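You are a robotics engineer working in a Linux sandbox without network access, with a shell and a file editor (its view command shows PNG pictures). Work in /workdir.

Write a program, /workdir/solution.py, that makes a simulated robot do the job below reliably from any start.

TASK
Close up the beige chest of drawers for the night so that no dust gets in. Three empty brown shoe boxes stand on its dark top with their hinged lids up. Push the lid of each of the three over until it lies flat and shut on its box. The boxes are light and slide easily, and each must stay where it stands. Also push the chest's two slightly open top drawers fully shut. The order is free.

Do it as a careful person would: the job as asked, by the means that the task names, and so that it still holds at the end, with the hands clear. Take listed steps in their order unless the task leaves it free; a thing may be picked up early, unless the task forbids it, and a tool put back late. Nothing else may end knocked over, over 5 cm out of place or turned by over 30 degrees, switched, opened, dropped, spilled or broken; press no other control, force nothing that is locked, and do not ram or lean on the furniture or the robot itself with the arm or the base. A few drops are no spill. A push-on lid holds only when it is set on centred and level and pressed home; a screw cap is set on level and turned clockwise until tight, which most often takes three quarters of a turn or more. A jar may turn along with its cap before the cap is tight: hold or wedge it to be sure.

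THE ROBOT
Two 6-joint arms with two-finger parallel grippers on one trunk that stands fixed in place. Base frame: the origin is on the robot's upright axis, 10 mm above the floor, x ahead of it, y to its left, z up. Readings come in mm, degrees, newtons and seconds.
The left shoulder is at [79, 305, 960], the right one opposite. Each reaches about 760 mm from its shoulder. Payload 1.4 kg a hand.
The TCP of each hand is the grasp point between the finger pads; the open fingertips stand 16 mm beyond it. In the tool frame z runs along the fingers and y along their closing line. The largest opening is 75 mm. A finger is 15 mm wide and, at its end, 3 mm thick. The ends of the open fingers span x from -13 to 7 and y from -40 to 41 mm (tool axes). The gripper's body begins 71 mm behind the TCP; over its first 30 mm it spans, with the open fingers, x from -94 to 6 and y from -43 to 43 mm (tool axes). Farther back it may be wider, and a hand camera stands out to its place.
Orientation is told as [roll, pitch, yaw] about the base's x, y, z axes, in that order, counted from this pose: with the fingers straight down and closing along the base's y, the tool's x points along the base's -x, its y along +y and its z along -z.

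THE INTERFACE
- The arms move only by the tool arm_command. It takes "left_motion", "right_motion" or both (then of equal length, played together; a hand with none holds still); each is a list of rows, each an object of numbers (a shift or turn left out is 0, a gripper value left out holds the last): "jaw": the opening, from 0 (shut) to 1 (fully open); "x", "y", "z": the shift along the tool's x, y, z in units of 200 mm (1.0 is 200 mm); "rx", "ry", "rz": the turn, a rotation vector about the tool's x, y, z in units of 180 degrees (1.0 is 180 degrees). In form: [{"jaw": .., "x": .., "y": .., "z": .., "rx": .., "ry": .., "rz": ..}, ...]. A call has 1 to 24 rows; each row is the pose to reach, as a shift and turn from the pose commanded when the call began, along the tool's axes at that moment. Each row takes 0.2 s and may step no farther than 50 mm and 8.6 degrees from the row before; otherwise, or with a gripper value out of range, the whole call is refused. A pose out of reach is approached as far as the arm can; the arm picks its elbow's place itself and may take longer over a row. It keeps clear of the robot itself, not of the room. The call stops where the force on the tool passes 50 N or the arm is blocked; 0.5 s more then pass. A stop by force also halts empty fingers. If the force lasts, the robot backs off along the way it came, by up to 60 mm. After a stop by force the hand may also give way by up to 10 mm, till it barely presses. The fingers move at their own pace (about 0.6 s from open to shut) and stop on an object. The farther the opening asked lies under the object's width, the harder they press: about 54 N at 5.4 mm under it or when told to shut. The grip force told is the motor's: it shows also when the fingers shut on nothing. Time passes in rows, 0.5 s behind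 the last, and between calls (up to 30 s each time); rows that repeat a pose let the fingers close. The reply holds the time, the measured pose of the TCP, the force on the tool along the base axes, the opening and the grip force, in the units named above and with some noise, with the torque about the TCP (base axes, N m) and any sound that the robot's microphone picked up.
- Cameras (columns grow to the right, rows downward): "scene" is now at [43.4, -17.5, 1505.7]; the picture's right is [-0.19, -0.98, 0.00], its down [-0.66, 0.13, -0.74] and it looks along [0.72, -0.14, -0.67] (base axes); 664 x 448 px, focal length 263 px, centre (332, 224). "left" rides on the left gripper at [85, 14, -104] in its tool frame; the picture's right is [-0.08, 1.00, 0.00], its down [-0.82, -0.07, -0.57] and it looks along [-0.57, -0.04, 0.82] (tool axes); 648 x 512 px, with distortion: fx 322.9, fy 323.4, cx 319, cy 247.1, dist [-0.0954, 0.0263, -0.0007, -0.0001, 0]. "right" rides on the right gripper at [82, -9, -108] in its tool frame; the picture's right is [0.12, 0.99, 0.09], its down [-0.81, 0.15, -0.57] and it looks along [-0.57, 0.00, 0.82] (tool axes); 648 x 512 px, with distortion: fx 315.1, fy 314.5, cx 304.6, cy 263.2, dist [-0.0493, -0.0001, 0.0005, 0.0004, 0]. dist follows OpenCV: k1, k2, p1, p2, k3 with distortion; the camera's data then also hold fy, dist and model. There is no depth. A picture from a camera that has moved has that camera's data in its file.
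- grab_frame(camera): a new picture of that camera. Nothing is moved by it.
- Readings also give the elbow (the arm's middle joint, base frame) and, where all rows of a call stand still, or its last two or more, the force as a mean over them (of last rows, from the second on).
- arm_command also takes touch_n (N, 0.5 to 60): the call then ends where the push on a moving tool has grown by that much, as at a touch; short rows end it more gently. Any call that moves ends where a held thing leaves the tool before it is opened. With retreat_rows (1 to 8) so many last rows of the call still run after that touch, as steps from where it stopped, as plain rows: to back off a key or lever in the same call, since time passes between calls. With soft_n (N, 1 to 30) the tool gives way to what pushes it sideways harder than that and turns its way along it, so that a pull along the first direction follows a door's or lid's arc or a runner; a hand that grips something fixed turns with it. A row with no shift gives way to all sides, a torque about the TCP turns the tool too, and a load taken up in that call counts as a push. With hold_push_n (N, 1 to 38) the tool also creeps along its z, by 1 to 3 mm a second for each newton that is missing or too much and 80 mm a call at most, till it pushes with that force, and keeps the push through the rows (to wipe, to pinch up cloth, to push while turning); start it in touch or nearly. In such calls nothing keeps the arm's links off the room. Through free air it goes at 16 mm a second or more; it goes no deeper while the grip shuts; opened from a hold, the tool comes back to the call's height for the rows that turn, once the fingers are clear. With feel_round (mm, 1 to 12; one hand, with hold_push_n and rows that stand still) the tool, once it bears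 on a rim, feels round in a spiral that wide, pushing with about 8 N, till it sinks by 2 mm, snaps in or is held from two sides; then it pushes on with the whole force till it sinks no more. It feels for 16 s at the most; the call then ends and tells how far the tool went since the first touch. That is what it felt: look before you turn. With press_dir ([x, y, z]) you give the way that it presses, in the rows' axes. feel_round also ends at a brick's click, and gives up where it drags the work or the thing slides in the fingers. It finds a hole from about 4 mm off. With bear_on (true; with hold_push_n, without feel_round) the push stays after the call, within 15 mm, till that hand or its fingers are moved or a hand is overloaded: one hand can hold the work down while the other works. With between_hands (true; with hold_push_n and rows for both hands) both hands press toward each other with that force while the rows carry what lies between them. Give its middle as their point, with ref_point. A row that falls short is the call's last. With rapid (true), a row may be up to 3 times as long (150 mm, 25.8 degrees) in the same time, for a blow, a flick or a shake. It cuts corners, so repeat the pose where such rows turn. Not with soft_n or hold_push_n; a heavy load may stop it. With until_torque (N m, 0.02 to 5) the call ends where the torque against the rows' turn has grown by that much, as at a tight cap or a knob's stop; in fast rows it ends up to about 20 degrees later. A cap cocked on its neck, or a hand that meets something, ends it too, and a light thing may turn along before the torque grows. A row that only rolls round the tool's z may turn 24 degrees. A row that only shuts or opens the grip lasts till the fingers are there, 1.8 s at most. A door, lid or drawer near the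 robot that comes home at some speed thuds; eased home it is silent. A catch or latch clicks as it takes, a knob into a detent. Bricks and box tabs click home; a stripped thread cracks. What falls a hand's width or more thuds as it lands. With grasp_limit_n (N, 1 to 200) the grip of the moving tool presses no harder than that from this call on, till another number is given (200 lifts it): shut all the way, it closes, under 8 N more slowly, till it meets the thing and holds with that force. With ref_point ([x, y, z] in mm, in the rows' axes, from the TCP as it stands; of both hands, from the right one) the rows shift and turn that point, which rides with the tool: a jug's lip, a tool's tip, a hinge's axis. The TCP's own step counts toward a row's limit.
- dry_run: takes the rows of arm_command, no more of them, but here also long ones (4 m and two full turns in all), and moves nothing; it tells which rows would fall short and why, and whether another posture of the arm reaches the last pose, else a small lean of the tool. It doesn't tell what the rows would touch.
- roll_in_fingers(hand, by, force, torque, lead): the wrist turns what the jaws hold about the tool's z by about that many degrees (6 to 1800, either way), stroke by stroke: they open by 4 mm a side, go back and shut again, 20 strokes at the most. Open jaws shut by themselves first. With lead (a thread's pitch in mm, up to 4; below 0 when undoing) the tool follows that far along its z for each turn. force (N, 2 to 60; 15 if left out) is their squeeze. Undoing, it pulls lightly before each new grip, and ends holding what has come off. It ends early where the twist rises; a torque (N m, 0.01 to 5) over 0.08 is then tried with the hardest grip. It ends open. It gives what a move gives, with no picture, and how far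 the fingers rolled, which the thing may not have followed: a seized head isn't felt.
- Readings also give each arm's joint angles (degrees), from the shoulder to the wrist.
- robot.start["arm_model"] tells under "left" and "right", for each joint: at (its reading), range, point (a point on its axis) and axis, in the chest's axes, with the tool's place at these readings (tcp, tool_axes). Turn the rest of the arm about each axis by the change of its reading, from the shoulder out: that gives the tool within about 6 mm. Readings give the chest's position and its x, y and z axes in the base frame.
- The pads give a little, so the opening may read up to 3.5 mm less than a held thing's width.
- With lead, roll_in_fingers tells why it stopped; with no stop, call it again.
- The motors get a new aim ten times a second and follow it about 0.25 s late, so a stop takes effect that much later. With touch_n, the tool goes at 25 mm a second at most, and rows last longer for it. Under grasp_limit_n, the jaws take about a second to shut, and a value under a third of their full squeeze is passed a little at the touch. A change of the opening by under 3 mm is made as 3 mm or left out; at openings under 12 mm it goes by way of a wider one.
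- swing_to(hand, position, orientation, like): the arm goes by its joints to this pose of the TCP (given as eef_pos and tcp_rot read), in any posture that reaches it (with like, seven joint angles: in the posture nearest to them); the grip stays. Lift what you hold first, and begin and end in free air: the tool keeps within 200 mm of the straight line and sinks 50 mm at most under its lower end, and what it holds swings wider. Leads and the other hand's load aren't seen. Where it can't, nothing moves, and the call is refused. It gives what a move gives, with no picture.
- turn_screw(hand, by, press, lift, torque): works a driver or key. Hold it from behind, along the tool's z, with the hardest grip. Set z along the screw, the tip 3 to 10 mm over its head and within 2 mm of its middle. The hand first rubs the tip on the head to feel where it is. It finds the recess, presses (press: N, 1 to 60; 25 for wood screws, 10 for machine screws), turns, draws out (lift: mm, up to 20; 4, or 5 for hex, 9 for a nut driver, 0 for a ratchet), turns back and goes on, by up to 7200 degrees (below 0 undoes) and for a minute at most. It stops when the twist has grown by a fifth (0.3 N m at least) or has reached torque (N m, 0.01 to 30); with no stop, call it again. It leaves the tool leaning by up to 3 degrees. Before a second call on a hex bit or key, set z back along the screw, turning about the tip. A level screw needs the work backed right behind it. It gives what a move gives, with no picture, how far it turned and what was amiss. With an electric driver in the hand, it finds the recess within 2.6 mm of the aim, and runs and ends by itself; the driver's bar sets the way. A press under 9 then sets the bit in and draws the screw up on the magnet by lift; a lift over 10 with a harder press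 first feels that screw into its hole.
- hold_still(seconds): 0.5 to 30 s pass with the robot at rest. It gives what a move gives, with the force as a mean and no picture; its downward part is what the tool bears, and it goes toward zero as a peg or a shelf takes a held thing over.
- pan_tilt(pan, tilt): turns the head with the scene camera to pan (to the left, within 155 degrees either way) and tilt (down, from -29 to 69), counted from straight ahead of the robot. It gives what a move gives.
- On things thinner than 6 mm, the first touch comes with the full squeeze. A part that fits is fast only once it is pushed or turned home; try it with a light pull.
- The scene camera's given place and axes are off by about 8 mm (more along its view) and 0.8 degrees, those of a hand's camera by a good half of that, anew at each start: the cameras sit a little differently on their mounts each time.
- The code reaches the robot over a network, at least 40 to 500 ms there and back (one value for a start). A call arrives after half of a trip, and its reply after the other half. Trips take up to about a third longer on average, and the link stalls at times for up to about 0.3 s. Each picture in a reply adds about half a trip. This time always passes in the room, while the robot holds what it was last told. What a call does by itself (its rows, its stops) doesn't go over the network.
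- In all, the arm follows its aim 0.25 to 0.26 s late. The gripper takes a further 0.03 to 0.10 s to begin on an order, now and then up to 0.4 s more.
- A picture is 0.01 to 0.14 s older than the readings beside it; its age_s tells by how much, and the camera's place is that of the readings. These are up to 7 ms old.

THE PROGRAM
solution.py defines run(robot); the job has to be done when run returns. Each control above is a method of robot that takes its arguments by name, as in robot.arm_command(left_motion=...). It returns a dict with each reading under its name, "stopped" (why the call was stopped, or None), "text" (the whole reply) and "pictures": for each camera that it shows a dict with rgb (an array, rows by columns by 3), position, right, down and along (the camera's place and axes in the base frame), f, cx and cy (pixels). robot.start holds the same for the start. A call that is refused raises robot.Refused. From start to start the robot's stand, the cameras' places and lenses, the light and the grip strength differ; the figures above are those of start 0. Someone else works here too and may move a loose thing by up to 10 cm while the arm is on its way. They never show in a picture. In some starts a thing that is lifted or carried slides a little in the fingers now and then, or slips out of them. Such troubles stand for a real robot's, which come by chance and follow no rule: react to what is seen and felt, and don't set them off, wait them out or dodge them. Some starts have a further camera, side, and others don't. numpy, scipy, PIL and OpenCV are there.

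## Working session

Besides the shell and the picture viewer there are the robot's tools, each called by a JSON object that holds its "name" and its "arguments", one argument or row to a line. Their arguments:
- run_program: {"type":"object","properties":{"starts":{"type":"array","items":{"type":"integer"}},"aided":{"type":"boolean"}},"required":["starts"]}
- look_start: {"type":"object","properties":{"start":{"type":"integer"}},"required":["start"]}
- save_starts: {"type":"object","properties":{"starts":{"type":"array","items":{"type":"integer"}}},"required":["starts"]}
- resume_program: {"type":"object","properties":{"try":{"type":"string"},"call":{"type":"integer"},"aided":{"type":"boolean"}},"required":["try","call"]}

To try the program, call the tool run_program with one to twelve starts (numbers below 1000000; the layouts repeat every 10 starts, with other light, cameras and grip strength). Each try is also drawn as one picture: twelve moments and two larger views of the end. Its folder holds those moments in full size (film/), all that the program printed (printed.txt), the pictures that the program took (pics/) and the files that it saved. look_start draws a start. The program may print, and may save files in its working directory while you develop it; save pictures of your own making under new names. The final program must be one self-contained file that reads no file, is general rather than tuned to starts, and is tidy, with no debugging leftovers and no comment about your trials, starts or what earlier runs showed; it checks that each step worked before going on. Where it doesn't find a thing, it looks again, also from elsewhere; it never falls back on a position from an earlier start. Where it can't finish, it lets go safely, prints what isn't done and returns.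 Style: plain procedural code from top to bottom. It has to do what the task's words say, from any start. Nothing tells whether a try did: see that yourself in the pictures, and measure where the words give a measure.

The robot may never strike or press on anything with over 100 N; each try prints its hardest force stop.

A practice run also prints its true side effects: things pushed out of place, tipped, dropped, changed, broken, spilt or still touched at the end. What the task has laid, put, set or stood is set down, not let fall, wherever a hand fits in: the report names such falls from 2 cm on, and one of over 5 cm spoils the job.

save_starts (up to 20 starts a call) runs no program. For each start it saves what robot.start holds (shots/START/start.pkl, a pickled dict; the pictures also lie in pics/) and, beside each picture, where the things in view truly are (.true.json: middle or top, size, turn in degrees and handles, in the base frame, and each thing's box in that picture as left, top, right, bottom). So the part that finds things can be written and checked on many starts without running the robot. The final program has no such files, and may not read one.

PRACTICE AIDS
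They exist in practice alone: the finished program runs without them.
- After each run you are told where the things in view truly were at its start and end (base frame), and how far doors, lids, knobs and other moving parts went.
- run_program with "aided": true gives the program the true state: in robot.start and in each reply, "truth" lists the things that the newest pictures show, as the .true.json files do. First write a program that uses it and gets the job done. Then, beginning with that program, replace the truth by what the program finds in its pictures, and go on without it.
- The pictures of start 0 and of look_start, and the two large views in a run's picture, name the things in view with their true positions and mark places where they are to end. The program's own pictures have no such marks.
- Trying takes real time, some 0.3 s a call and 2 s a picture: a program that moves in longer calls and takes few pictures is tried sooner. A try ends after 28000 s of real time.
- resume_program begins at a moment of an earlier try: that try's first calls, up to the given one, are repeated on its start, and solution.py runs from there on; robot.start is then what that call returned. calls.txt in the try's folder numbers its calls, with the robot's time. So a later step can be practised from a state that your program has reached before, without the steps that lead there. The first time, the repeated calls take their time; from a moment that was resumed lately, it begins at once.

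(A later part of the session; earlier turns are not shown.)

{"name": "run_program", "arguments": {
  "starts": [988,1099,2010,2121,2232,2343,2454,2565,2676,2787,2898,2909]
}}

```text
start 988: the program ran to its end; ended at 309 s after 141 calls; force stops 0; side effects: none; picture: runs/016_start988/film.png
truly, at the start (base frame, mm): size thirty-five praia box lid middle [659.0, 182.0, 1172.0], turned to 86.0 degrees (shut 0.0, open 165.0); size thirty-seven praia box lid middle [648.0, -153.0, 1186.0], turned to 100.1 degrees (shut 0.0, open 165.0); size thirty-six praia box lid middle [646.0, -102.0, 1172.0], turned to 96.0 degrees (shut 0.0, open 165.0); insole chest second column first drawer middle [652.0, -240.0, 794.0], slid to 56.8 (shut 0.0, open 398.0); insole chest first column first drawer middle [659.0, 222.0, 794.0], slid to 56.8 (shut 0.0, open 398.0); insole middle [630.0, -353.0, 742.0], turned -178.0 degrees; insole middle [632.0, -240.0, 742.0], turned -180.0 degrees; shoe box middle [649.0, -265.0, 1014.0], turned 1.0 degrees; insole middle [641.0, 336.0, 742.0], turned -180.0 degrees; shoe box middle [662.0, 266.0, 1006.0], turned 178.0 degrees; insole middle [639.0, 223.0, 742.0], turned 178.0 degrees; insole middle [634.0, -126.0, 742.0], turned -180.0 degrees; insole middle [637.0, 109.0, 742.0], turned 178.0 degrees; water bottle middle [669.0, -498.0, 1056.0], turned -118.0 degrees
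truly, at the end (base frame, mm): size thirty-five praia box lid middle [662.0, 286.0, 1056.0], turned to -0.0 degrees (shut 0.0, open 165.0); size thirty-seven praia box lid middle [650.0, -286.0, 1071.0], turned to -0.0 degrees (shut 0.0, open 165.0); size thirty-six praia box lid middle [662.0, 18.0, 1056.0], turned to -0.0 degrees (shut 0.0, open 165.0); insole chest second column first drawer middle [709.0, -241.0, 794.0], slid to -0.0 (shut 0.0, open 398.0); insole chest first column first drawer middle [716.0, 222.0, 794.0], slid to -0.0 (shut 0.0, open 398.0)
truly, parts that move: size thirty-five praia box lid turns from 0 (shut) to 165 (open) degrees: 86 at the start, -0 to 86 on the way, -0 at the end; size thirty-seven praia box lid turns from 0 (shut) to 165 (open) degrees: 100.1 at the start, -0 to 100.1 on the way, -0 at the end; size thirty-six praia box lid turns from 0 (shut) to 165 (open) degrees: 96 at the start, -0 to 96 on the way, -0 at the end; insole chest second column first drawer slides from 0 (shut) to 398 (open) mm: 56.8 at the start, -0 to 56.8 on the way, -0 at the end; insole chest first column first drawer slides from 0 (shut) to 398 (open) mm: 56.8 at the start, -0 to 56.8 on the way, -0 at the end; insole chest first column second drawer slides from 0 (shut) to 398 (open) mm: 0 at the start, 0 to 0 on the way, 0 at the end; insole chest second column second drawer slides from 0 (shut) to 398 (open) mm: 0 at the start, 0 to 0 on the way, 0 at the end

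start 1099: the program ran to its end; ended at 315 s after 139 calls; force stops 0; side effects: none; picture: runs/016_start1099/film.png
truly, at the start (base frame, mm): size thirty-five praia box lid middle [574.0, 206.0, 1171.0], turned to 89.9 degrees (shut 0.0, open 165.0); size thirty-seven praia box lid middle [572.0, -143.0, 1186.0], turned to 93.0 degrees (shut 0.0, open 165.0); size thirty-six praia box lid middle [584.0, -89.0, 1169.0], turned to 101.8 degrees (shut 0.0, open 165.0); insole chest second column first drawer middle [579.0, -206.0, 789.0], slid to 57.4 (shut 0.0, open 402.0); insole chest first column first drawer middle [575.0, 260.0, 789.0], slid to 57.4 (shut 0.0, open 402.0); insole middle [559.0, -322.0, 736.0], turned -177.0 degrees; shoe box middle [578.0, -241.0, 1011.0], turned 4.0 degrees; insole middle [558.0, -207.0, 736.0], turned -179.0 degrees; shoe box middle [573.0, 299.0, 1003.0], turned -180.0 degrees; insole middle [557.0, -92.0, 736.0], turned -178.0 degrees; insole middle [553.0, 375.0, 736.0], turned -178.0 degrees
truly, at the end (base frame, mm): size thirty-five praia box lid middle [575.0, 320.0, 1053.0], turned to -0.0 degrees (shut 0.0, open 165.0); size thirty-seven praia box lid middle [581.0, -256.0, 1068.0], turned to -0.0 degrees (shut 0.0, open 165.0); size thirty-six praia box lid middle [584.0, 48.0, 1053.0], turned to -0.0 degrees (shut 0.0, open 165.0); insole chest second column first drawer middle [636.0, -206.0, 789.0], slid to -0.0 (shut 0.0, open 402.0); insole chest first column first drawer middle [632.0, 261.0, 789.0], slid to -0.0 (shut 0.0, open 402.0)
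truly, parts that move: size thirty-five praia box lid turns from 0 (shut) to 165 (open) degrees: 89.9 at the start, -0 to 89.9 on the way, -0 at the end; size thirty-seven praia box lid turns from 0 (shut) to 165 (open) degrees: 93 at the start, -0 to 93 on the way, -0 at the end; size thirty-six praia box lid turns from 0 (shut) to 165 (open) degrees: 101.8 at the start, -0 to 101.8 on the way, -0 at the end; insole chest second column first drawer slides from 0 (shut) to 402 (open) mm: 57.4 at the start, -0 to 57.4 on the way, -0 at the end; insole chest first column first drawer slides from 0 (shut) to 402 (open) mm: 57.4 at the start, -0 to 57.4 on the way, -0 at the end; insole chest first column second drawer slides from 0 (shut) to 402 (open) mm: 0 at the start, 0 to 0 on the way, 0 at the end; insole chest second column second drawer slides from 0 (shut) to 402 (open) mm: 0 at the start, 0 to 0 on the way, 0 at the end

start 2010: the program ran to its end; ended at 152 s after 64 calls; force stops 0; side effects: open box tipped; open box on the floor; open box was pushed out of place; open box was dropped, not set down; picture: runs/016_start2010/film.png
truly, at the start (base frame, mm): size thirty-five praia box lid middle [591.0, 78.0, 1219.0], turned to 85.2 degrees (shut 0.0, open 165.0); size thirty-seven praia box lid middle [546.0, -271.0, 1235.0], turned to 93.0 degrees (shut 0.0, open 165.0); size thirty-six praia box lid middle [575.0, -218.0, 1219.0], turned to 90.1 degrees (shut 0.0, open 165.0); insole chest second column first drawer middle [547.0, -360.0, 820.0], slid to 60.0 (shut 0.0, open 420.0); insole chest first column first drawer middle [605.0, 125.0, 820.0], slid to 60.0 (shut 0.0, open 420.0); soda crystals tub middle [447.0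, -615.0, 1053.0], turned -8.0 degrees; lid middle [447.0, -615.0, 1114.0], turned -8.0 degrees; shoe box middle [541.0, -374.0, 1052.0], turned -3.0 degrees; insole middle [512.0, -476.0, 765.0], turned 176.0 degrees; shoe box middle [614.0, 161.0, 1044.0], turned 165.0 degrees; insole middle [526.0, -357.0, 765.0], turned 174.0 degrees; insole middle [598.0, 246.0, 765.0], turned 174.0 degrees
truly, at the end (base frame, mm): size thirty-five praia box lid middle [154.0, 695.0, -4.0], turned to -0.0 degrees (shut 0.0, open 165.0); size thirty-seven praia box lid middle [546.0, -271.0, 1235.0], turned to 93.0 degrees (shut 0.0, open 165.0); size thirty-six praia box lid middle [575.0, -218.0, 1219.0], turned to 90.1 degrees (shut 0.0, open 165.0); insole chest second column first drawer middle [607.0, -367.0, 820.0], slid to -0.0 (shut 0.0, open 420.0); insole chest first column first drawer middle [665.0, 118.0, 820.0], slid to -0.0 (shut 0.0, open 420.0); soda crystals tub middle [447.0, -615.0, 1053.0], turned -8.0 degrees; lid middle [447.0, -615.0, 1114.0], turned -8.0 degrees
truly, parts that move: size thirty-five praia box lid turns from 0 (shut) to 165 (open) degrees: 85.2 at the start, -0 to 85.2 on the way, -0 at the end; size thirty-seven praia box lid turns from 0 (shut) to 165 (open) degrees: 93 at the start, 93 to 93 on the way, 93 at the end; size thirty-six praia box lid turns from 0 (shut) to 165 (open) degrees: 90.1 at the start, 90.1 to 90.1 on the way, 90.1 at the end; insole chest second column first drawer slides from 0 (shut) to 420 (open) mm: 60 at the start, -0 to 60 on the way, -0 at the end; insole chest first column first drawer slides from 0 (shut) to 420 (open) mm: 60 at the start, -0 to 60 on the way, -0 at the end; insole chest first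 column second drawer slides from 0 (shut) to 420 (open) mm: 0 at the start, 0 to 0 on the way, 0 at the end; insole chest third column first drawer slides from 0 (shut) to 420 (open) mm: 0 at the start, 0 to 0 on the way, 0 at the end; insole chest second column second drawer slides from 0 (shut) to 420 (open) mm: 0 at the start, 0 to 0 on the way, 0 at the end
Stopped: I could not get a clear view to check the last step.
Not done: the lid of box 1 from the left was not seen to be shut.
Not done: the lid of box 2 from the left was not seen to be shut.
Not done: the lid of box 3 from the left was not seen to be shut.

start 2121: the program ran to its end; ended at 294 s after 138 calls; force stops 0; side effects: none; picture: runs/016_start2121/film.png
truly, at the start (base frame, mm): size thirty-five praia box lid middle [610.0, 347.0, 1176.0], turned to 97.0 degrees (shut 0.0, open 165.0); size thirty-seven praia box lid middle [581.0, 21.0, 1192.0], turned to 87.6 degrees (shut 0.0, open 165.0); size thirty-six praia box lid middle [569.0, 92.0, 1177.0], turned to 96.0 degrees (shut 0.0, open 165.0); insole chest second column first drawer middle [557.0, -43.0, 796.0], slid to 57.3 (shut 0.0, open 401.0); insole chest first column first drawer middle [612.0, 419.0, 796.0], slid to 57.3 (shut 0.0, open 401.0); shoe box middle [591.0, 195.0, 1010.0], turned 168.0 degrees; shoe box middle [620.0, 453.0, 1010.0], turned 174.0 degrees; soda crystals tub middle [583.0, -324.0, 1018.0], turned 29.0 degrees; lid middle [583.0, -324.0, 1077.0], turned 29.0 degrees; insole middle [578.0, 308.0, 743.0], turned 172.0 degrees; insole chest third column first drawer middle [558.0, -513.0, 796.0], slid to 0.0 (shut 0.0, open 401.0); insole middle [592.0, 422.0, 743.0], turned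 172.0 degrees; insole middle [550.0, 73.0, 743.0], turned 174.0 degrees; shoe box middle [564.0, -65.0, 1017.0], turned -11.0 degrees
truly, at the end (base frame, mm): size thirty-five praia box lid middle [628.0, 472.0, 1060.0], turned to -0.0 degrees (shut 0.0, open 165.0); size thirty-seven praia box lid middle [563.0, -79.0, 1075.0], turned to -0.0 degrees (shut 0.0, open 165.0); size thirty-six praia box lid middle [599.0, 210.0, 1060.0], turned to -0.0 degrees (shut 0.0, open 165.0); insole chest second column first drawer middle [614.0, -50.0, 796.0], slid to -0.0 (shut 0.0, open 401.0); insole chest first column first drawer middle [669.0, 413.0, 796.0], slid to -0.0 (shut 0.0, open 401.0); shoe last middle [-346.0, 482.0, 1022.0], turned -97.0 degrees
truly, parts that move: size thirty-five praia box lid turns from 0 (shut) to 165 (open) degrees: 97 at the start, -0 to 97 on the way, -0 at the end; size thirty-seven praia box lid turns from 0 (shut) to 165 (open) degrees: 87.6 at the start, -0 to 87.6 on the way, -0 at the end; size thirty-six praia box lid turns from 0 (shut) to 165 (open) degrees: 96 at the start, -0 to 96 on the way, -0 at the end; insole chest second column first drawer slides from 0 (shut) to 401 (open) mm: 57.3 at the start, -0 to 57.3 on the way, -0 at the end; insole chest first column first drawer slides from 0 (shut) to 401 (open) mm: 57.3 at the start, -0 to 57.3 on the way, -0 at the end; insole chest third column first drawer slides from 0 (shut) to 401 (open) mm: 0 at the start, 0 to 0 on the way, 0 at the end; insole chest first column second drawer slides from 0 (shut) to 401 (open) mm: 0 at the start, 0 to 0 on the way, 0 at the end; insole chest second column second drawer slides from 0 (shut) to 401 (open) mm: 0 at the start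, 0 to 0 on the way, 0 at the end

start 2232: the program ran to its end; ended at 325 s after 138 calls; force stops 0; side effects: none; picture: runs/016_start2232/film.png
truly, at the start (base frame, mm): size thirty-five praia box lid middle [520.0, 433.0, 1185.0], turned to 97.0 degrees (shut 0.0, open 165.0); size thirty-seven praia box lid middle [552.0, 96.0, 1201.0], turned to 93.0 degrees (shut 0.0, open 165.0); size thirty-six praia box lid middle [552.0, 184.0, 1185.0], turned to 85.3 degrees (shut 0.0, open 165.0); insole chest second column first drawer middle [537.0, 28.0, 803.0], slid to 57.5 (shut 0.0, open 403.0); insole chest first column first drawer middle [517.0, 495.0, 803.0], slid to 57.5 (shut 0.0, open 403.0); shoe box middle [514.0, 540.0, 1018.0], turned -177.0 degrees; water bottle middle [507.0, -216.0, 1068.0], turned -121.0 degrees; lid middle [507.0, -216.0, 1167.0], turned -121.0 degrees; insole middle [496.0, 494.0, 750.0], turned -179.0 degrees; insole middle [492.0, 609.0, 750.0], turned -176.0 degrees; insole chest third column first drawer middle [614.0, -437.0, 803.0], slid to 0.0 (shut 0.0, open 403.0)
truly, at the end (base frame, mm): size thirty-five praia box lid middle [511.0, 547.0, 1068.0], turned to -0.0 degrees (shut 0.0, open 165.0); size thirty-seven praia box lid middle [543.0, -22.0, 1083.0], turned to -0.0 degrees (shut 0.0, open 165.0); size thirty-six praia box lid middle [530.0, 283.0, 1068.0], turned to -0.0 degrees (shut 0.0, open 165.0); insole chest second column first drawer middle [594.0, 30.0, 803.0], slid to -0.0 (shut 0.0, open 403.0); insole chest first column first drawer middle [575.0, 498.0, 803.0], slid to -0.0 (shut 0.0, open 403.0); shoe box middle [511.0, 529.0, 1018.0], turned -178.0 degrees
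truly, parts that move: size thirty-five praia box lid turns from 0 (shut) to 165 (open) degrees: 97 at the start, -0 to 97 on the way, -0 at the end; size thirty-seven praia box lid turns from 0 (shut) to 165 (open) degrees: 93 at the start, -0 to 93 on the way, -0 at the end; size thirty-six praia box lid turns from 0 (shut) to 165 (open) degrees: 85.3 at the start, -0 to 85.3 on the way, -0 at the end; insole chest second column first drawer slides from 0 (shut) to 403 (open) mm: 57.5 at the start, -0 to 57.5 on the way, -0 at the end; insole chest first column first drawer slides from 0 (shut) to 403 (open) mm: 57.5 at the start, -0 to 57.5 on the way, -0 at the end; insole chest third column first drawer slides from 0 (shut) to 403 (open) mm: 0 at the start, 0 to 0 on the way, 0 at the end; insole chest first column second drawer slides from 0 (shut) to 403 (open) mm: 0 at the start, 0 to 0 on the way, 0 at the end; insole chest second column second drawer slides from 0 (shut) to 403 (open) mm: 0 at the start, 0 to 0 on the way, 0 at the end

start 2343: the program ran to its end; ended at 347 s after 139 calls; force stops 0; side effects: none; picture: runs/016_start2343/film.png
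truly, at the start (base frame, mm): size thirty-five praia box lid middle [538.0, 368.0, 1185.0], turned to 108.0 degrees (shut 0.0, open 165.0); size thirty-seven praia box lid middle [541.0, 65.0, 1205.0], turned to 93.0 degrees (shut 0.0, open 165.0); size thirty-six praia box lid middle [534.0, 136.0, 1190.0], turned to 89.9 degrees (shut 0.0, open 165.0); insole chest second column first drawer middle [520.0, -5.0, 804.0], slid to 58.0 (shut 0.0, open 406.0); insole chest first column first drawer middle [548.0, 466.0, 804.0], slid to 58.0 (shut 0.0, open 406.0); shoe box middle [544.0, 498.0, 1021.0], turned 177.0 degrees; insole chest third column first drawer middle [550.0, -479.0, 804.0], slid to 0.0 (shut 0.0, open 406.0)
truly, at the end (base frame, mm): size thirty-five praia box lid middle [540.0, 522.0, 1071.0], turned to -0.0 degrees (shut 0.0, open 165.0); size thirty-seven praia box lid middle [522.0, -53.0, 1087.0], turned to -0.0 degrees (shut 0.0, open 165.0); size thirty-six praia box lid middle [535.0, 246.0, 1071.0], turned to -0.0 degrees (shut 0.0, open 165.0); insole chest second column first drawer middle [578.0, -9.0, 804.0], slid to -0.0 (shut 0.0, open 406.0); insole chest first column first drawer middle [606.0, 462.0, 804.0], slid to -0.0 (shut 0.0, open 406.0)
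truly, parts that move: size thirty-five praia box lid turns from 0 (shut) to 165 (open) degrees: 108 at the start, -0 to 108 on the way, -0 at the end; size thirty-seven praia box lid turns from 0 (shut) to 165 (open) degrees: 93 at the start, -0 to 93 on the way, -0 at the end; size thirty-six praia box lid turns from 0 (shut) to 165 (open) degrees: 89.9 at the start, -0 to 89.9 on the way, -0 at the end; insole chest second column first drawer slides from 0 (shut) to 406 (open) mm: 58 at the start, -0 to 58 on the way, -0 at the end; insole chest first column first drawer slides from 0 (shut) to 406 (open) mm: 58 at the start, -0 to 58 on the way, -0 at the end; insole chest third column first drawer slides from 0 (shut) to 406 (open) mm: 0 at the start, 0 to 0 on the way, 0 at the end; insole chest first column second drawer slides from 0 (shut) to 406 (open) mm: 0 at the start, 0 to 0 on the way, 0 at the end; insole chest second column second drawer slides from 0 (shut) to 406 (open) mm: 0 at the start, 0 to 0 on the way, 0 at the end

start 2454: the program ran to its end; ended at 310 s after 138 calls; force stops 0; side effects: none; picture: runs/016_start2454/film.png
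truly, at the start (base frame, mm): size thirty-five praia box lid middle [649.0, 381.0, 1177.0], turned to 90.7 degrees (shut 0.0, open 165.0); size thirty-seven praia box lid middle [622.0, 41.0, 1193.0], turned to 93.0 degrees (shut 0.0, open 165.0); size thirty-six praia box lid middle [636.0, 121.0, 1177.0], turned to 89.3 degrees (shut 0.0, open 165.0); insole chest second column first drawer middle [604.0, -28.0, 794.0], slid to 57.6 (shut 0.0, open 403.0); insole chest first column first drawer middle [650.0, 438.0, 794.0], slid to 57.6 (shut 0.0, open 403.0); insole middle [572.0, -141.0, 741.0], turned 177.0 degrees; insole middle [618.0, 325.0, 741.0], turned 173.0 degrees; shoe box middle [632.0, 213.0, 1009.0], turned -178.0 degrees; insole chest third column first drawer middle [616.0, -500.0, 794.0], slid to 0.0 (shut 0.0, open 403.0); insole middle [629.0, 440.0, 741.0], turned 173.0 degrees; insole middle [595.0, 88.0, 741.0], turned 175.0 degrees; kitchen roll middle [637.0, -393.0, 1068.0], turned -72.0 degrees; shoe box middle [602.0, -56.0, 1017.0], turned -12.0 degrees; shoe box middle [655.0, 475.0, 1009.0], turned 176.0 degrees; insole middle [583.0, -26.0, 741.0], turned 175.0 degrees
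truly, at the end (base frame, mm): size thirty-five praia box lid middle [657.0, 494.0, 1059.0], turned to -0.0 degrees (shut 0.0, open 165.0); size thirty-seven praia box lid middle [596.0, -61.0, 1075.0], turned to -0.0 degrees (shut 0.0, open 165.0); size thirty-six praia box lid middle [630.0, 229.0, 1059.0], turned to -0.0 degrees (shut 0.0, open 165.0); insole chest second column first drawer middle [661.0, -34.0, 794.0], slid to -0.0 (shut 0.0, open 403.0); insole chest first column first drawer middle [707.0, 433.0, 794.0], slid to -0.0 (shut 0.0, open 403.0)
truly, parts that move: size thirty-five praia box lid turns from 0 (shut) to 165 (open) degrees: 90.7 at the start, -0 to 90.7 on the way, -0 at the end; size thirty-seven praia box lid turns from 0 (shut) to 165 (open) degrees: 93 at the start, -0 to 93 on the way, -0 at the end; size thirty-six praia box lid turns from 0 (shut) to 165 (open) degrees: 89.3 at the start, -0 to 89.3 on the way, -0 at the end; insole chest second column first drawer slides from 0 (shut) to 403 (open) mm: 57.6 at the start, -0 to 57.6 on the way, -0 at the end; insole chest first column first drawer slides from 0 (shut) to 403 (open) mm: 57.6 at the start, -0 to 57.6 on the way, -0 at the end; insole chest third column first drawer slides from 0 (shut) to 403 (open) mm: 0 at the start, 0 to 0 on the way, 0 at the end; insole chest first column second drawer slides from 0 (shut) to 403 (open) mm: 0 at the start, 0 to 0 on the way, 0 at the end; insole chest second column second drawer slides from 0 (shut) to 403 (open) mm: 0 at the start, 0 to 0 on the way, 0 at the end

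start 2565: the program ran to its end; ended at 284 s after 136 calls; force stops 0; side effects: none; picture: runs/016_start2565/film.png
truly, at the start (base frame, mm): size thirty-five praia box lid middle [577.0, 367.0, 1151.0], turned to 97.0 degrees (shut 0.0, open 165.0); size thirty-seven praia box lid middle [556.0, 67.0, 1165.0], turned to 100.4 degrees (shut 0.0, open 165.0); size thirty-six praia box lid middle [570.0, 135.0, 1151.0], turned to 85.6 degrees (shut 0.0, open 165.0); insole chest second column first drawer middle [557.0, -22.0, 778.0], slid to 56.1 (shut 0.0, open 392.0); insole chest first column first drawer middle [582.0, 433.0, 778.0], slid to 56.1 (shut 0.0, open 392.0); shoe box middle [582.0, 470.0, 988.0], turned 177.0 degrees; shoe box middle [576.0, 216.0, 988.0], turned 176.0 degrees; insole chest third column first drawer middle [587.0, -480.0, 778.0], slid to 0.0 (shut 0.0, open 392.0); lid middle [655.0, -334.0, 1053.0], turned 71.0 degrees; insole middle [562.0, 434.0, 727.0], turned 175.0 degrees
truly, at the end (base frame, mm): size thirty-five praia box lid middle [593.0, 485.0, 1036.0], turned to -0.0 degrees (shut 0.0, open 165.0); size thirty-seven praia box lid middle [566.0, -62.0, 1051.0], turned to -0.0 degrees (shut 0.0, open 165.0); size thirty-six praia box lid middle [584.0, 234.0, 1036.0], turned to -0.0 degrees (shut 0.0, open 165.0); insole chest second column first drawer middle [613.0, -25.0, 778.0], slid to -0.0 (shut 0.0, open 392.0); insole chest first column first drawer middle [638.0, 430.0, 778.0], slid to -0.0 (shut 0.0, open 392.0); shoe last middle [-358.0, 435.0, 1000.0], turned -93.0 degrees
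truly, parts that move: size thirty-five praia box lid turns from 0 (shut) to 165 (open) degrees: 97 at the start, -0 to 97 on the way, -0 at the end; size thirty-seven praia box lid turns from 0 (shut) to 165 (open) degrees: 100.4 at the start, -0 to 100.5 on the way, -0 at the end; size thirty-six praia box lid turns from 0 (shut) to 165 (open) degrees: 85.6 at the start, -0 to 85.6 on the way, -0 at the end; insole chest second column first drawer slides from 0 (shut) to 392 (open) mm: 56.1 at the start, -0 to 56.1 on the way, -0 at the end; insole chest first column first drawer slides from 0 (shut) to 392 (open) mm: 56.1 at the start, -0 to 56.1 on the way, -0 at the end; insole chest third column first drawer slides from 0 (shut) to 392 (open) mm: 0 at the start, 0 to 0 on the way, 0 at the end; insole chest first column second drawer slides from 0 (shut) to 392 (open) mm: 0 at the start, 0 to 0 on the way, 0 at the end; insole chest second column second drawer slides from 0 (shut) to 392 (open) mm: 0 at the start, 0 to 0 on the way, 0 at the end

start 2676: the program ran to its end; ended at 306 s after 136 calls; force stops 0; side effects: none; picture: runs/016_start2676/film.png
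truly, at the start (base frame, mm): size thirty-five praia box lid middle [548.0, 464.0, 1143.0], turned to 87.1 degrees (shut 0.0, open 165.0); size thirty-seven praia box lid middle [552.0, 93.0, 1156.0], turned to 79.9 degrees (shut 0.0, open 165.0); size thirty-six praia box lid middle [553.0, 193.0, 1143.0], turned to 85.5 degrees (shut 0.0, open 165.0); insole chest second column first drawer middle [559.0, 55.0, 775.0], slid to 55.4 (shut 0.0, open 388.0); insole chest first column first drawer middle [544.0, 506.0, 775.0], slid to 55.4 (shut 0.0, open 388.0); shoe box middle [542.0, 548.0, 982.0], turned -176.0 degrees; insole chest third column first drawer middle [629.0, -393.0, 775.0], slid to 0.0 (shut 0.0, open 388.0); insole middle [542.0, -56.0, 724.0], turned -175.0 degrees; shoe box middle [551.0, 274.0, 982.0], turned -178.0 degrees; shoe box middle [561.0, 23.0, 989.0], turned 8.0 degrees; insole middle [524.0, 505.0, 724.0], turned -179.0 degrees; insole middle [528.0, 394.0, 724.0], turned -179.0 degrees; insole middle [521.0, 616.0, 724.0], turned -177.0 degrees; insole middle [539.0, 55.0, 724.0], turned -177.0 degrees
truly, at the end (base frame, mm): size thirty-five praia box lid middle [540.0, 556.0, 1030.0], turned to -0.0 degrees (shut 0.0, open 165.0); size thirty-seven praia box lid middle [563.0, 2.0, 1045.0], turned to -0.0 degrees (shut 0.0, open 165.0); size thirty-six praia box lid middle [550.0, 289.0, 1030.0], turned to -0.0 degrees (shut 0.0, open 165.0); insole chest second column first drawer middle [614.0, 57.0, 775.0], slid to -0.0 (shut 0.0, open 388.0); insole chest first column first drawer middle [599.0, 507.0, 775.0], slid to -0.0 (shut 0.0, open 388.0)
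truly, parts that move: size thirty-five praia box lid turns from 0 (shut) to 165 (open) degrees: 87.1 at the start, -0 to 87.1 on the way, -0 at the end; size thirty-seven praia box lid turns from 0 (shut) to 165 (open) degrees: 79.9 at the start, -0 to 79.9 on the way, -0 at the end; size thirty-six praia box lid turns from 0 (shut) to 165 (open) degrees: 85.5 at the start, -0 to 85.5 on the way, -0 at the end; insole chest second column first drawer slides from 0 (shut) to 388 (open) mm: 55.4 at the start, -0 to 55.4 on the way, -0 at the end; insole chest first column first drawer slides from 0 (shut) to 388 (open) mm: 55.4 at the start, -0 to 55.4 on the way, -0 at the end; insole chest third column first drawer slides from 0 (shut) to 388 (open) mm: 0 at the start, 0 to 0 on the way, 0 at the end; insole chest first column second drawer slides from 0 (shut) to 388 (open) mm: 0 at the start, 0 to 0 on the way, 0 at the end; insole chest second column second drawer slides from 0 (shut) to 388 (open) mm: 0 at the start, 0 to 0 on the way, 0 at the end

start 2787: the program ran to its end; ended at 292 s after 139 calls; force stops 0; side effects: none; picture: runs/016_start2787/film.png
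truly, at the start (base frame, mm): size thirty-five praia box lid middle [594.0, -130.0, 1263.0], turned to 91.8 degrees (shut 0.0, open 165.0); size thirty-seven praia box lid middle [583.0, -514.0, 1277.0], turned to 80.1 degrees (shut 0.0, open 165.0); size thirty-six praia box lid middle [600.0, -424.0, 1263.0], turned to 91.1 degrees (shut 0.0, open 165.0); insole chest second column first drawer middle [579.0, -568.0, 854.0], slid to 61.5 (shut 0.0, open 431.0); insole chest first column first drawer middle [593.0, -68.0, 854.0], slid to 61.5 (shut 0.0, open 431.0); shoe box middle [576.0, -592.0, 1091.0], turned -5.0 degrees; shoe box middle [594.0, -323.0, 1083.0], turned -176.0 degrees; insole middle [560.0, -445.0, 797.0], turned 179.0 degrees; insole middle [557.0, -568.0, 797.0], turned 179.0 degrees; insole middle [574.0, 55.0, 797.0], turned 180.0 degrees; shoe box middle [601.0, -27.0, 1083.0], turned 176.0 degrees
truly, at the end (base frame, mm): size thirty-five praia box lid middle [602.0, -8.0, 1137.0], turned to -0.0 degrees (shut 0.0, open 165.0); size thirty-seven praia box lid middle [579.0, -587.0, 1153.0], turned to -0.0 degrees (shut 0.0, open 165.0); size thirty-six praia box lid middle [592.0, -303.0, 1137.0], turned to -0.0 degrees (shut 0.0, open 165.0); insole chest second column first drawer middle [641.0, -570.0, 854.0], slid to -0.0 (shut 0.0, open 431.0); insole chest first column first drawer middle [654.0, -70.0, 854.0], slid to -0.0 (shut 0.0, open 431.0)
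truly, parts that move: size thirty-five praia box lid turns from 0 (shut) to 165 (open) degrees: 91.8 at the start, -0 to 92 on the way, -0 at the end; size thirty-seven praia box lid turns from 0 (shut) to 165 (open) degrees: 80.1 at the start, -0 to 80.3 on the way, -0 at the end; size thirty-six praia box lid turns from 0 (shut) to 165 (open) degrees: 91.1 at the start, -0 to 91.1 on the way, -0 at the end; insole chest second column first drawer slides from 0 (shut) to 431 (open) mm: 61.5 at the start, -0 to 61.5 on the way, -0 at the end; insole chest first column first drawer slides from 0 (shut) to 431 (open) mm: 61.5 at the start, -0 to 61.5 on the way, -0 at the end; insole chest first column second drawer slides from 0 (shut) to 431 (open) mm: 0 at the start, 0 to 0 on the way, 0 at the end; insole chest second column second drawer slides from 0 (shut) to 431 (open) mm: 0 at the start, 0 to 0 on the way, 0 at the end

start 2898: the program ran to its end; ended at 319 s after 140 calls; force stops 0; side effects: none; picture: runs/016_start2898/film.png
truly, at the start (base frame, mm): size thirty-five praia box lid middle [659.0, 182.0, 1172.0], turned to 86.0 degrees (shut 0.0, open 165.0); size thirty-seven praia box lid middle [648.0, -153.0, 1186.0], turned to 100.1 degrees (shut 0.0, open 165.0); size thirty-six praia box lid middle [646.0, -102.0, 1172.0], turned to 96.0 degrees (shut 0.0, open 165.0); insole chest second column first drawer middle [652.0, -240.0, 794.0], slid to 56.8 (shut 0.0, open 398.0); insole chest first column first drawer middle [659.0, 222.0, 794.0], slid to 56.8 (shut 0.0, open 398.0); insole middle [630.0, -353.0, 742.0], turned -178.0 degrees; insole middle [632.0, -240.0, 742.0], turned -180.0 degrees; shoe box middle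 [649.0, -265.0, 1014.0], turned 1.0 degrees; insole middle [641.0, 336.0, 742.0], turned -180.0 degrees; shoe box middle [662.0, 266.0, 1006.0], turned 178.0 degrees; insole middle [639.0, 223.0, 742.0], turned 178.0 degrees; insole middle [634.0, -126.0, 742.0], turned -180.0 degrees; insole middle [637.0, 109.0, 742.0], turned 178.0 degrees; water bottle middle [669.0, -498.0, 1056.0], turned -118.0 degrees
truly, at the end (base frame, mm): size thirty-five praia box lid middle [663.0, 285.0, 1056.0], turned to -0.0 degrees (shut 0.0, open 165.0); size thirty-seven praia box lid middle [648.0, -274.0, 1071.0], turned to -0.0 degrees (shut 0.0, open 165.0); size thirty-six praia box lid middle [661.0, 11.0, 1056.0], turned to -0.0 degrees (shut 0.0, open 165.0); insole chest second column first drawer middle [709.0, -241.0, 794.0], slid to -0.0 (shut 0.0, open 398.0); insole chest first column first drawer middle [716.0, 222.0, 794.0], slid to -0.0 (shut 0.0, open 398.0)
truly, parts that move: size thirty-five praia box lid turns from 0 (shut) to 165 (open) degrees: 86 at the start, -0 to 86 on the way, -0 at the end; size thirty-seven praia box lid turns from 0 (shut) to 165 (open) degrees: 100.1 at the start, -0 to 100.1 on the way, -0 at the end; size thirty-six praia box lid turns from 0 (shut) to 165 (open) degrees: 96 at the start, -0 to 96 on the way, -0 at the end; insole chest second column first drawer slides from 0 (shut) to 398 (open) mm: 56.8 at the start, -0 to 56.8 on the way, -0 at the end; insole chest first column first drawer slides from 0 (shut) to 398 (open) mm: 56.8 at the start, -0 to 56.8 on the way, -0 at the end; insole chest first column second drawer slides from 0 (shut) to 398 (open) mm: 0 at the start, 0 to 0 on the way, 0 at the end; insole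 chest second column second drawer slides from 0 (shut) to 398 (open) mm: 0 at the start, 0 to 0 on the way, 0 at the end

start 2909: the program ran to its end; ended at 326 s after 146 calls; force stops 0; side effects: open box was pushed out of place; picture: runs/016_start2909/film.png
truly, at the start (base frame, mm): size thirty-five praia box lid middle [574.0, 206.0, 1171.0], turned to 89.9 degrees (shut 0.0, open 165.0); size thirty-seven praia box lid middle [572.0, -143.0, 1186.0], turned to 93.0 degrees (shut 0.0, open 165.0); size thirty-six praia box lid middle [584.0, -89.0, 1169.0], turned to 101.8 degrees (shut 0.0, open 165.0); insole chest second column first drawer middle [579.0, -206.0, 789.0], slid to 57.4 (shut 0.0, open 402.0); insole chest first column first drawer middle [575.0, 260.0, 789.0], slid to 57.4 (shut 0.0, open 402.0); insole middle [559.0, -322.0, 736.0], turned -177.0 degrees; shoe box middle [578.0, -241.0, 1011.0], turned 4.0 degrees; insole middle [558.0, -207.0, 736.0], turned -179.0 degrees; shoe box middle [573.0, 299.0, 1003.0], turned -180.0 degrees; insole middle [557.0, -92.0, 736.0], turned -178.0 degrees; insole middle [553.0, 375.0, 736.0], turned -178.0 degrees
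truly, at the end (base frame, mm): size thirty-five praia box lid middle [560.0, 242.0, 1053.0], turned to -0.0 degrees (shut 0.0, open 165.0); size thirty-seven praia box lid middle [585.0, -256.0, 1068.0], turned to -0.0 degrees (shut 0.0, open 165.0); size thirty-six praia box lid middle [569.0, 42.0, 1082.0], turned to 14.4 degrees (shut 0.0, open 165.0); insole chest second column first drawer middle [636.0, -206.0, 789.0], slid to -0.0 (shut 0.0, open 402.0); insole chest first column first drawer middle [632.0, 261.0, 789.0], slid to -0.0 (shut 0.0, open 402.0)
truly, parts that move: size thirty-five praia box lid turns from 0 (shut) to 165 (open) degrees: 89.9 at the start, -0 to 89.9 on the way, -0 at the end; size thirty-seven praia box lid turns from 0 (shut) to 165 (open) degrees: 93 at the start, -0 to 93 on the way, -0 at the end; size thirty-six praia box lid turns from 0 (shut) to 165 (open) degrees: 101.8 at the start, 14.4 to 102 on the way, 14.4 at the end; insole chest second column first drawer slides from 0 (shut) to 402 (open) mm: 57.4 at the start, -0 to 57.4 on the way, -0 at the end; insole chest first column first drawer slides from 0 (shut) to 402 (open) mm: 57.4 at the start, -0 to 57.4 on the way, -0 at the end; insole chest first column second drawer slides from 0 (shut) to 402 (open) mm: 0 at the start, 0 to 0 on the way, 0 at the end; insole chest second column second drawer slides from 0 (shut) to 402 (open) mm: 0 at the start, 0 to 0 on the way, 0 at the end
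Stopped: I could not get a clear view to check the last step.
Not done: the lid of box 2 from the left was not seen to be shut.
```

```bash
cd /workdir; ls dev runs | head -100; wc -l solution.py; cat runs/016_start2010/calls.txt | cut -c1-200; cat runs/016_start2010/printed.txt
```

```text
dev:
a_geom.py
b_model.py
b_model_old.py
ba.py
brief.py
c_arm.py
d_plan.py
d_plan_old.py
data.py
draw.py
e_move.py
e_move_old.py
ed.py
f_match.py
final_v1.txt
final_v2.txt
g_find.py
h_act.py
kin0.py
lib.py
m1.py
m2.py
m3.py
mk.sh
s0.py
t_again.py
t_aug.py
t_aug2.py
t_aug3.py
t_chain.py
t_dbg.py
t_dr.py
t_find.py
t_gap.py
t_loc.py
t_low.py
t_map.py
t_marg.py
t_mask.py
t_pert.py
t_plan.py
t_rand.py
t_replay.py
t_s2.py
t_sight.py
t_tips.py
t_way.py
truthw.py
v0.py
v1.py
v2.py
v3.py
v4.py
v5.py
v6.py
x1.py
x2.py
x3.py
z_log.py

runs:
004_start8
005_start8
006_start8
007_start2
007_start8
008_start2
009_start2
010_start0
010_start11
010_start13
010_start15
010_start4
010_start6
010_start7
010_start9
011_start11
011_start6
012_start0
012_start11
012_start2
012_start3
013_start0
013_start3
013_start4
013_start7
013_start8
013_start9
014_start20
014_start21
014_start23
014_start25
014_start26
014_start29
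015_start100
015_start1099
015_start211
015_start322
015_start433
1144 solution.py
1 3.7 s arm_command
2 4.8 s arm_command
3 5.8 s swing_to
4 11.1 s arm_command
5 12.1 s arm_command
6 13.1 s swing_to
7 13.4 s grab_frame
8 16.4 s pan_tilt
9 16.8 s grab_frame
10 28.7 s arm_command
11 34.3 s arm_command
12 37.3 s arm_command
13 41.0 s arm_command
14 43.3 s arm_command
15 44.5 s arm_command
16 45.5 s arm_command
17 48.3 s arm_command
18 54.9 s arm_command
19 60.5 s arm_command
20 63.4 s arm_command
21 64.4 s arm_command
22 65.4 s swing_to
23 65.8 s grab_frame
24 73.6 s arm_command
25 77.0 s arm_command
26 78.5 s arm_command
27 79.5 s arm_command
28 81.9 s arm_command
29 87.4 s arm_command
30 88.5 s arm_command
31 89.5 s swing_to
32 89.9 s grab_frame
33 97.5 s arm_command
34 98.7 s arm_command
35 101.0 s arm_command
36 101.3 s grab_frame
37 105.8 s arm_command
38 106.1 s grab_frame
39 107.5 s grab_frame
40 110.4 s arm_command
41 112.0 s arm_command
42 114.1 s arm_command
43 116.1 s arm_command
44 116.5 s grab_frame
45 118.8 s arm_command
46 119.2 s grab_frame
47 122.1 s arm_command
48 122.4 s grab_frame
49 124.9 s arm_command
50 125.3 s grab_frame
51 127.1 s arm_command
52 129.6 s arm_command
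53 134.7 s arm_command
54 135.9 s arm_command
55 137.0 s swing_to
56 137.3 s grab_frame
57 140.6 s pan_tilt
58 140.9 s grab_frame
59 144.3 s pan_tilt
60 144.7 s grab_frame
61 148.2 s pan_tilt
62 148.5 s grab_frame
63 151.7 s pan_tilt
64 152.0 s grab_frame
Stopped: I could not get a clear view to check the last step.
Not done: the lid of box 1 from the left was not seen to be shut.
Not done: the lid of box 2 from the left was not seen to be shut.
Not done: the lid of box 3 from the left was not seen to be shut.
```

```bash
cd /workdir; cat dev/h_act.py
```

```text
# ---------------------------------------------------------------- looking

HEAD = np.array([-40.0, 0.0, 1530.0])

# Corners, in the tool frame, of what a hand's camera sees of the gripper's body and of one shut finger.
BODY_CORNERS = np.array(list(itertools.product((-94, 6), (-45, 45), (-62, -110))))
FINGER_CORNERS = np.array([[10, -2, 16], [10, 5, 16], [-13, -2, 16], [9, 27, -45], [6, 27, -68], [-70, -2, -68]])


def take_view(rig, camera, covers=()):
    return make_view(rig["robot"].grab_frame(camera=camera)["pictures"][camera], covers)


def turn_head(rig, pan, tilt):
    if np.abs(np.subtract(rig["reading"]["head pan, tilt"], (pan, tilt))).max() > 2:
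        rig["reading"] = rig["robot"].pan_tilt(pan=float(pan), tilt=float(tilt))


def look(rig, scene, find):
    """The scene measured anew, with its boxes found by `find`, trying several head poses. None if none shows it."""
    origin, axes = chest_frame(scene["chest"])
    x, y, z = origin + axes @ [60, 0, 40] - HEAD
    for aside, lower in ((0, 0), (-18, -5), (18, -5), (-9, 6), (9, 6)):
        turn_head(rig, 0.8 * np.degrees(np.arctan2(y, x)) + aside, np.degrees(np.arctan2(-z, np.hypot(x, y))) + lower)
        view, fresh = take_view(rig, "scene"), copy.deepcopy(scene)
        fit_chest(view, fresh)
        find_drawers(levelled(view, fresh["tilt"]), fresh)
        if fit_chest(view, fresh) > WELL_SEEN and find(levelled(view, fresh["tilt"]), fresh):
            return fresh
    return None


def survey(rig):
    """Look round till the chest and its boxes are found. None if they are not."""
    for pan, tilt in (rig["reading"]["head pan, tilt"], (0, 45), (25, 45), (-25, 45), (45, 40), (-45, 40)):
        turn_head(rig, pan, tilt)
        scene = find_chest(take_view(rig, "scene"))
        scene = scene and look(rig, scene, find_boxes)
        if scene:
            return scene
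    return None


def watch_box(rig, scene, index, hand, guesses):
    """A box as the head camera shows it past the working arm, or None if it is not clearly seen."""
    balls = forward(hand, inverse(hand, *true_pose(rig, hand)))[2]
    arm = [(middle, np.eye(3), np.full(3, radius)) for middle, radius in zip(balls, BALL_RADII)]
    view = levelled(take_view(rig, "scene"), scene["tilt"])
    box, share = fit_box(view, scene["chest"], guesses, hiding_solids(without_box(scene, index)) + arm)
    return box if share > WELL_SEEN else None


def carried(frame, before, after):
    """Where a frame (place, axes) gets to when it rides on another that goes from `before` to `after`."""
    twist = after[1] @ before[1].T
    return after[0] + twist @ (frame[0] - before[0]), twist @ frame[1]


def sight_hand(rig, scene, index, hand, spread):
    """Find by the hand's camera how the hand truly stands to a box, and note its error. False if that fails."""
    read, finger = read_pose(rig["reading"], hand), FINGER_CORNERS + [0, rig["gap"][hand] / 2, 0]
    view = take_view(rig, hand, [read[0] + part @ read[1].T for part in (BODY_CORNERS, finger, finger * [1, -1, 1])])
    camera = view["place"], view["axes"]
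    view["place"], view["axes"] = carried(camera, read, true_pose(rig, hand))
    view = locate_camera(view, scene, index, spread)
    if view is None:
        return False
    note_true_pose(rig, hand, carried(read, camera, (view["place"], view["axes"])))
    return True


# ---------------------------------------------------------------- the steps

SIGHTING_GAP, WIDE_GAP, NARROW_GAP, FORK_GAP = 66.0, 37.0, 22.0, 7.0
FORK_STAGES = (100, 78, 58, 40, FORK_END)
MOST_SLIP = 35.0
DRAWER_SHUT, LID_SHUT, LID_LOW = 2.5, 2.0, 32.0
DRAWER_FORCES, LID_FORCES = (32, 38, 44), (7, 10, 13)
ATTEMPTS = 3


def set_out(rig, scene, plans):
    """Travel to the first of the plans (hand, pose, ...) that there is a way to, and return it. None on failure."""
    for plan in plans[:10]:
        hand, pose = plan[:2]
        way = find_way(rig, hand, inverse(hand, *pose), scene_solids(scene))
        if way:
            return plan if travel(rig, hand, way) else None
    return None


def push_home(rig, hand, pose, direction, force):
    """Press on from the pose with this force till the fingertip gets no farther."""
    reached = -np.inf
    for _ in range(8):
        place, axes = displaced(read_pose(rig["reading"], hand), rig["error"][hand])
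        advance = min((place + axes @ TIP - pose[0] - pose[1] @ TIP) @ direction, 45)
        if advance < reached + 1:
            return
        reached = advance
        if not move(rig, hand, [pressing(hand, (pose[0] + advance * direction, pose[1]), force * direction)], 7):
            return


def push(rig, scene, choices, direction, force):
    """Push something home with the shut fingertips, along the best of the choices (penalty, stations)."""
    plans = []
    for hand, (penalty, stations) in itertools.product(SIDE, choices):
        cost, poses = plan_stroke(hand, stations)
        if poses:
            plans.append((hand, poses[0], poses, cost + penalty))
    plan = set_out(rig, scene, sorted(plans, key=lambda plan: plan[-1]))
    if plan is None:
        return
    hand, _, poses, _ = plan
    if move(rig, hand, [pressing(hand, pose, force / 4 * direction) for pose in poses[1:]], 8):
        push_home(rig, hand, poses[-1], direction, force)
    move(rig, hand, poses[::-1], 20)


def shut_drawer(rig, scene, index, attempt):
    choices = [(abs(aside) / 400, drawer_stations(scene, index, aside)) for aside in (0, -110, 110, -180, 180)]
    push(rig, scene, choices, chest_frame(scene["chest"])[1][:, 0], DRAWER_FORCES[attempt])


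def press_lid(rig, scene, index, attempt):
    choices = [((BOX_LENGTH / 2 - depth) / 80, press_stations(scene, index, depth)) for depth in (135, 100, 65)]
    push(rig, scene, choices, -UP, LID_FORCES[attempt])


def enter_fork(rig, scene, index, hand, viewpoint, slant):
    """Bring the fingers on both sides of a lid. False, with the hand still clear, if the box is not seen in place."""
    chest, box = scene["chest"], scene["boxes"][index]
    for pose, spread in ((viewpoint, (18, 3.5)), (fork_pose(chest, box, FORK_CLEAR, slant), (5, 1))):
        if not (move(rig, hand, [pose] * 3, 12, SIGHTING_GAP) and sight_hand(rig, scene, index, hand, spread)):
            return False
    seen = watch_box(rig, scene, index, hand, [box])
    if seen is not None and np.linalg.norm(seen[:2] - box[:2]) > 12:
        return False
    move(rig, hand, [fork_pose(chest, box, FORK_DEPTH / 2, slant)], 7, WIDE_GAP)
    move(rig, hand, [fork_pose(chest, box, FORK_DEPTH, slant)], 7, NARROW_GAP)
    return True


def roll_lid(rig, scene, index, hand, slant):
    """Push the lid between the fingers over in stages, and keep its box in the scene up to date.

    After each stage the lid shows where the fingers truly are. Any sliding of the box is taken back
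    by rolling the hand more or less far ahead.
    """
    chest, start, lead = scene["chest"], scene["boxes"][index], FORK_LEAD
    home, axes, _, _ = box_frames(chest, start)
    move(rig, hand, [fork_pose(chest, start, FORK_DEPTH, slant, ahead) for ahead in (0, 0, 0, 0, lead)], gap=FORK_GAP)
    for angle in [angle for angle in FORK_STAGES if angle < start[ANGLE] - 5]:
        if not move(rig, hand, [fork_pose(chest, with_angle(start, angle), FORK_DEPTH, slant, lead)], 7):
            return
        expected = with_angle(scene["boxes"][index], angle)
        guesses = [expected + np.r_[slip * axes[:2, 1], np.zeros(5)] for slip in (0, -12, 12)]
        seen = watch_box(rig, scene, index, hand, guesses)
        scene["boxes"][index] = expected if seen is None else seen
        if seen is None:
            continue
        (hinge, _, lid, _), (place, tool) = box_frames(chest, seen), true_pose(rig, hand)
        middle = place + tool @ FORK_MIDDLE
        slip, aside = (hinge - home) @ axes[:, 1], (hinge - middle) @ lid[:, 2] - CARD / 2
        if max(abs(slip), abs(aside)) > MOST_SLIP:
            return
        steepness = np.sin(np.radians(angle))
        skew = (seen[YAW] - start[YAW]) * steepness / 2
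        tool = Rotation.from_rotvec(skew * lid[:, 1], degrees=True).as_matrix() @ tool
        note_true_pose(rig, hand, (middle + aside * lid[:, 2] - tool @ FORK_MIDDLE, tool))
        slip_angle = np.degrees(slip * steepness / FORK_RADIUS)
        lead = np.clip(lead + np.median([0, seen[ANGLE] - angle, slip_angle]), 0, 2 * FORK_LEAD)


def tip_lid(rig, scene, index, attempt):
    """Take a raised lid's edge between the fingers, push it over till it is low and draw the fingers off."""
    plan = set_out(rig, scene, plan_fork(scene, index)[3 * attempt:])
    if plan is None or not enter_fork(rig, scene, index, *plan):
        return
    hand, _, slant = plan
    scene["tipped"] = index
    roll_lid(rig, scene, index, hand, slant)
    for depth in (FORK_DEPTH, FORK_CLEAR):
        move(rig, hand, [fork_pose(scene["chest"], scene["boxes"][index], depth, slant, behind=2)] * 2, 12, WIDE_GAP)


def steps_left(scene):
    """What is still open, as (name, action, index), in the order of work."""
    steps = [(f"top drawer {index + 1} from the left", shut_drawer, index)
             for index, out in enumerate(scene["drawers"]) if out > DRAWER_SHUT]
    return steps + [(f"the lid of box {index + 1} from the left", tip_lid if box[ANGLE] > LID_LOW else press_lid, index)
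                    for index, box in enumerate(scene["boxes"]) if box[ANGLE] > LID_SHUT]


def run(robot):
    rig = {"robot": robot, "reading": robot.start, "aim": {hand: read_pose(robot.start, hand) for hand in SIDE},
           "gap": dict.fromkeys(SIDE, 0.0), "error": {hand: np.zeros(6) for hand in SIDE}}
    scene = park(rig, []) and survey(rig)
    if not scene:
        print("Not done: the drawers and lids are untouched, as I could not get a clear view of them.")
        return
    tried = []
    while due := [step for step in steps_left(scene) if tried.count(step) < ATTEMPTS]:
        step = min(due, key=tried.count)
        _, action, index = step
        action(rig, scene, index, tried.count(step))
        tried.append(step)
        fresh = park(rig, scene_solids(scene)) and look(rig, scene, find_boxes_again)
        if not fresh:
            print("Stopped: I could not get a clear view to check the last step.")
            break
        scene = fresh
    for name, _, _ in steps_left(scene):
        print(f"Not done: {name} was not seen to be shut.")
```

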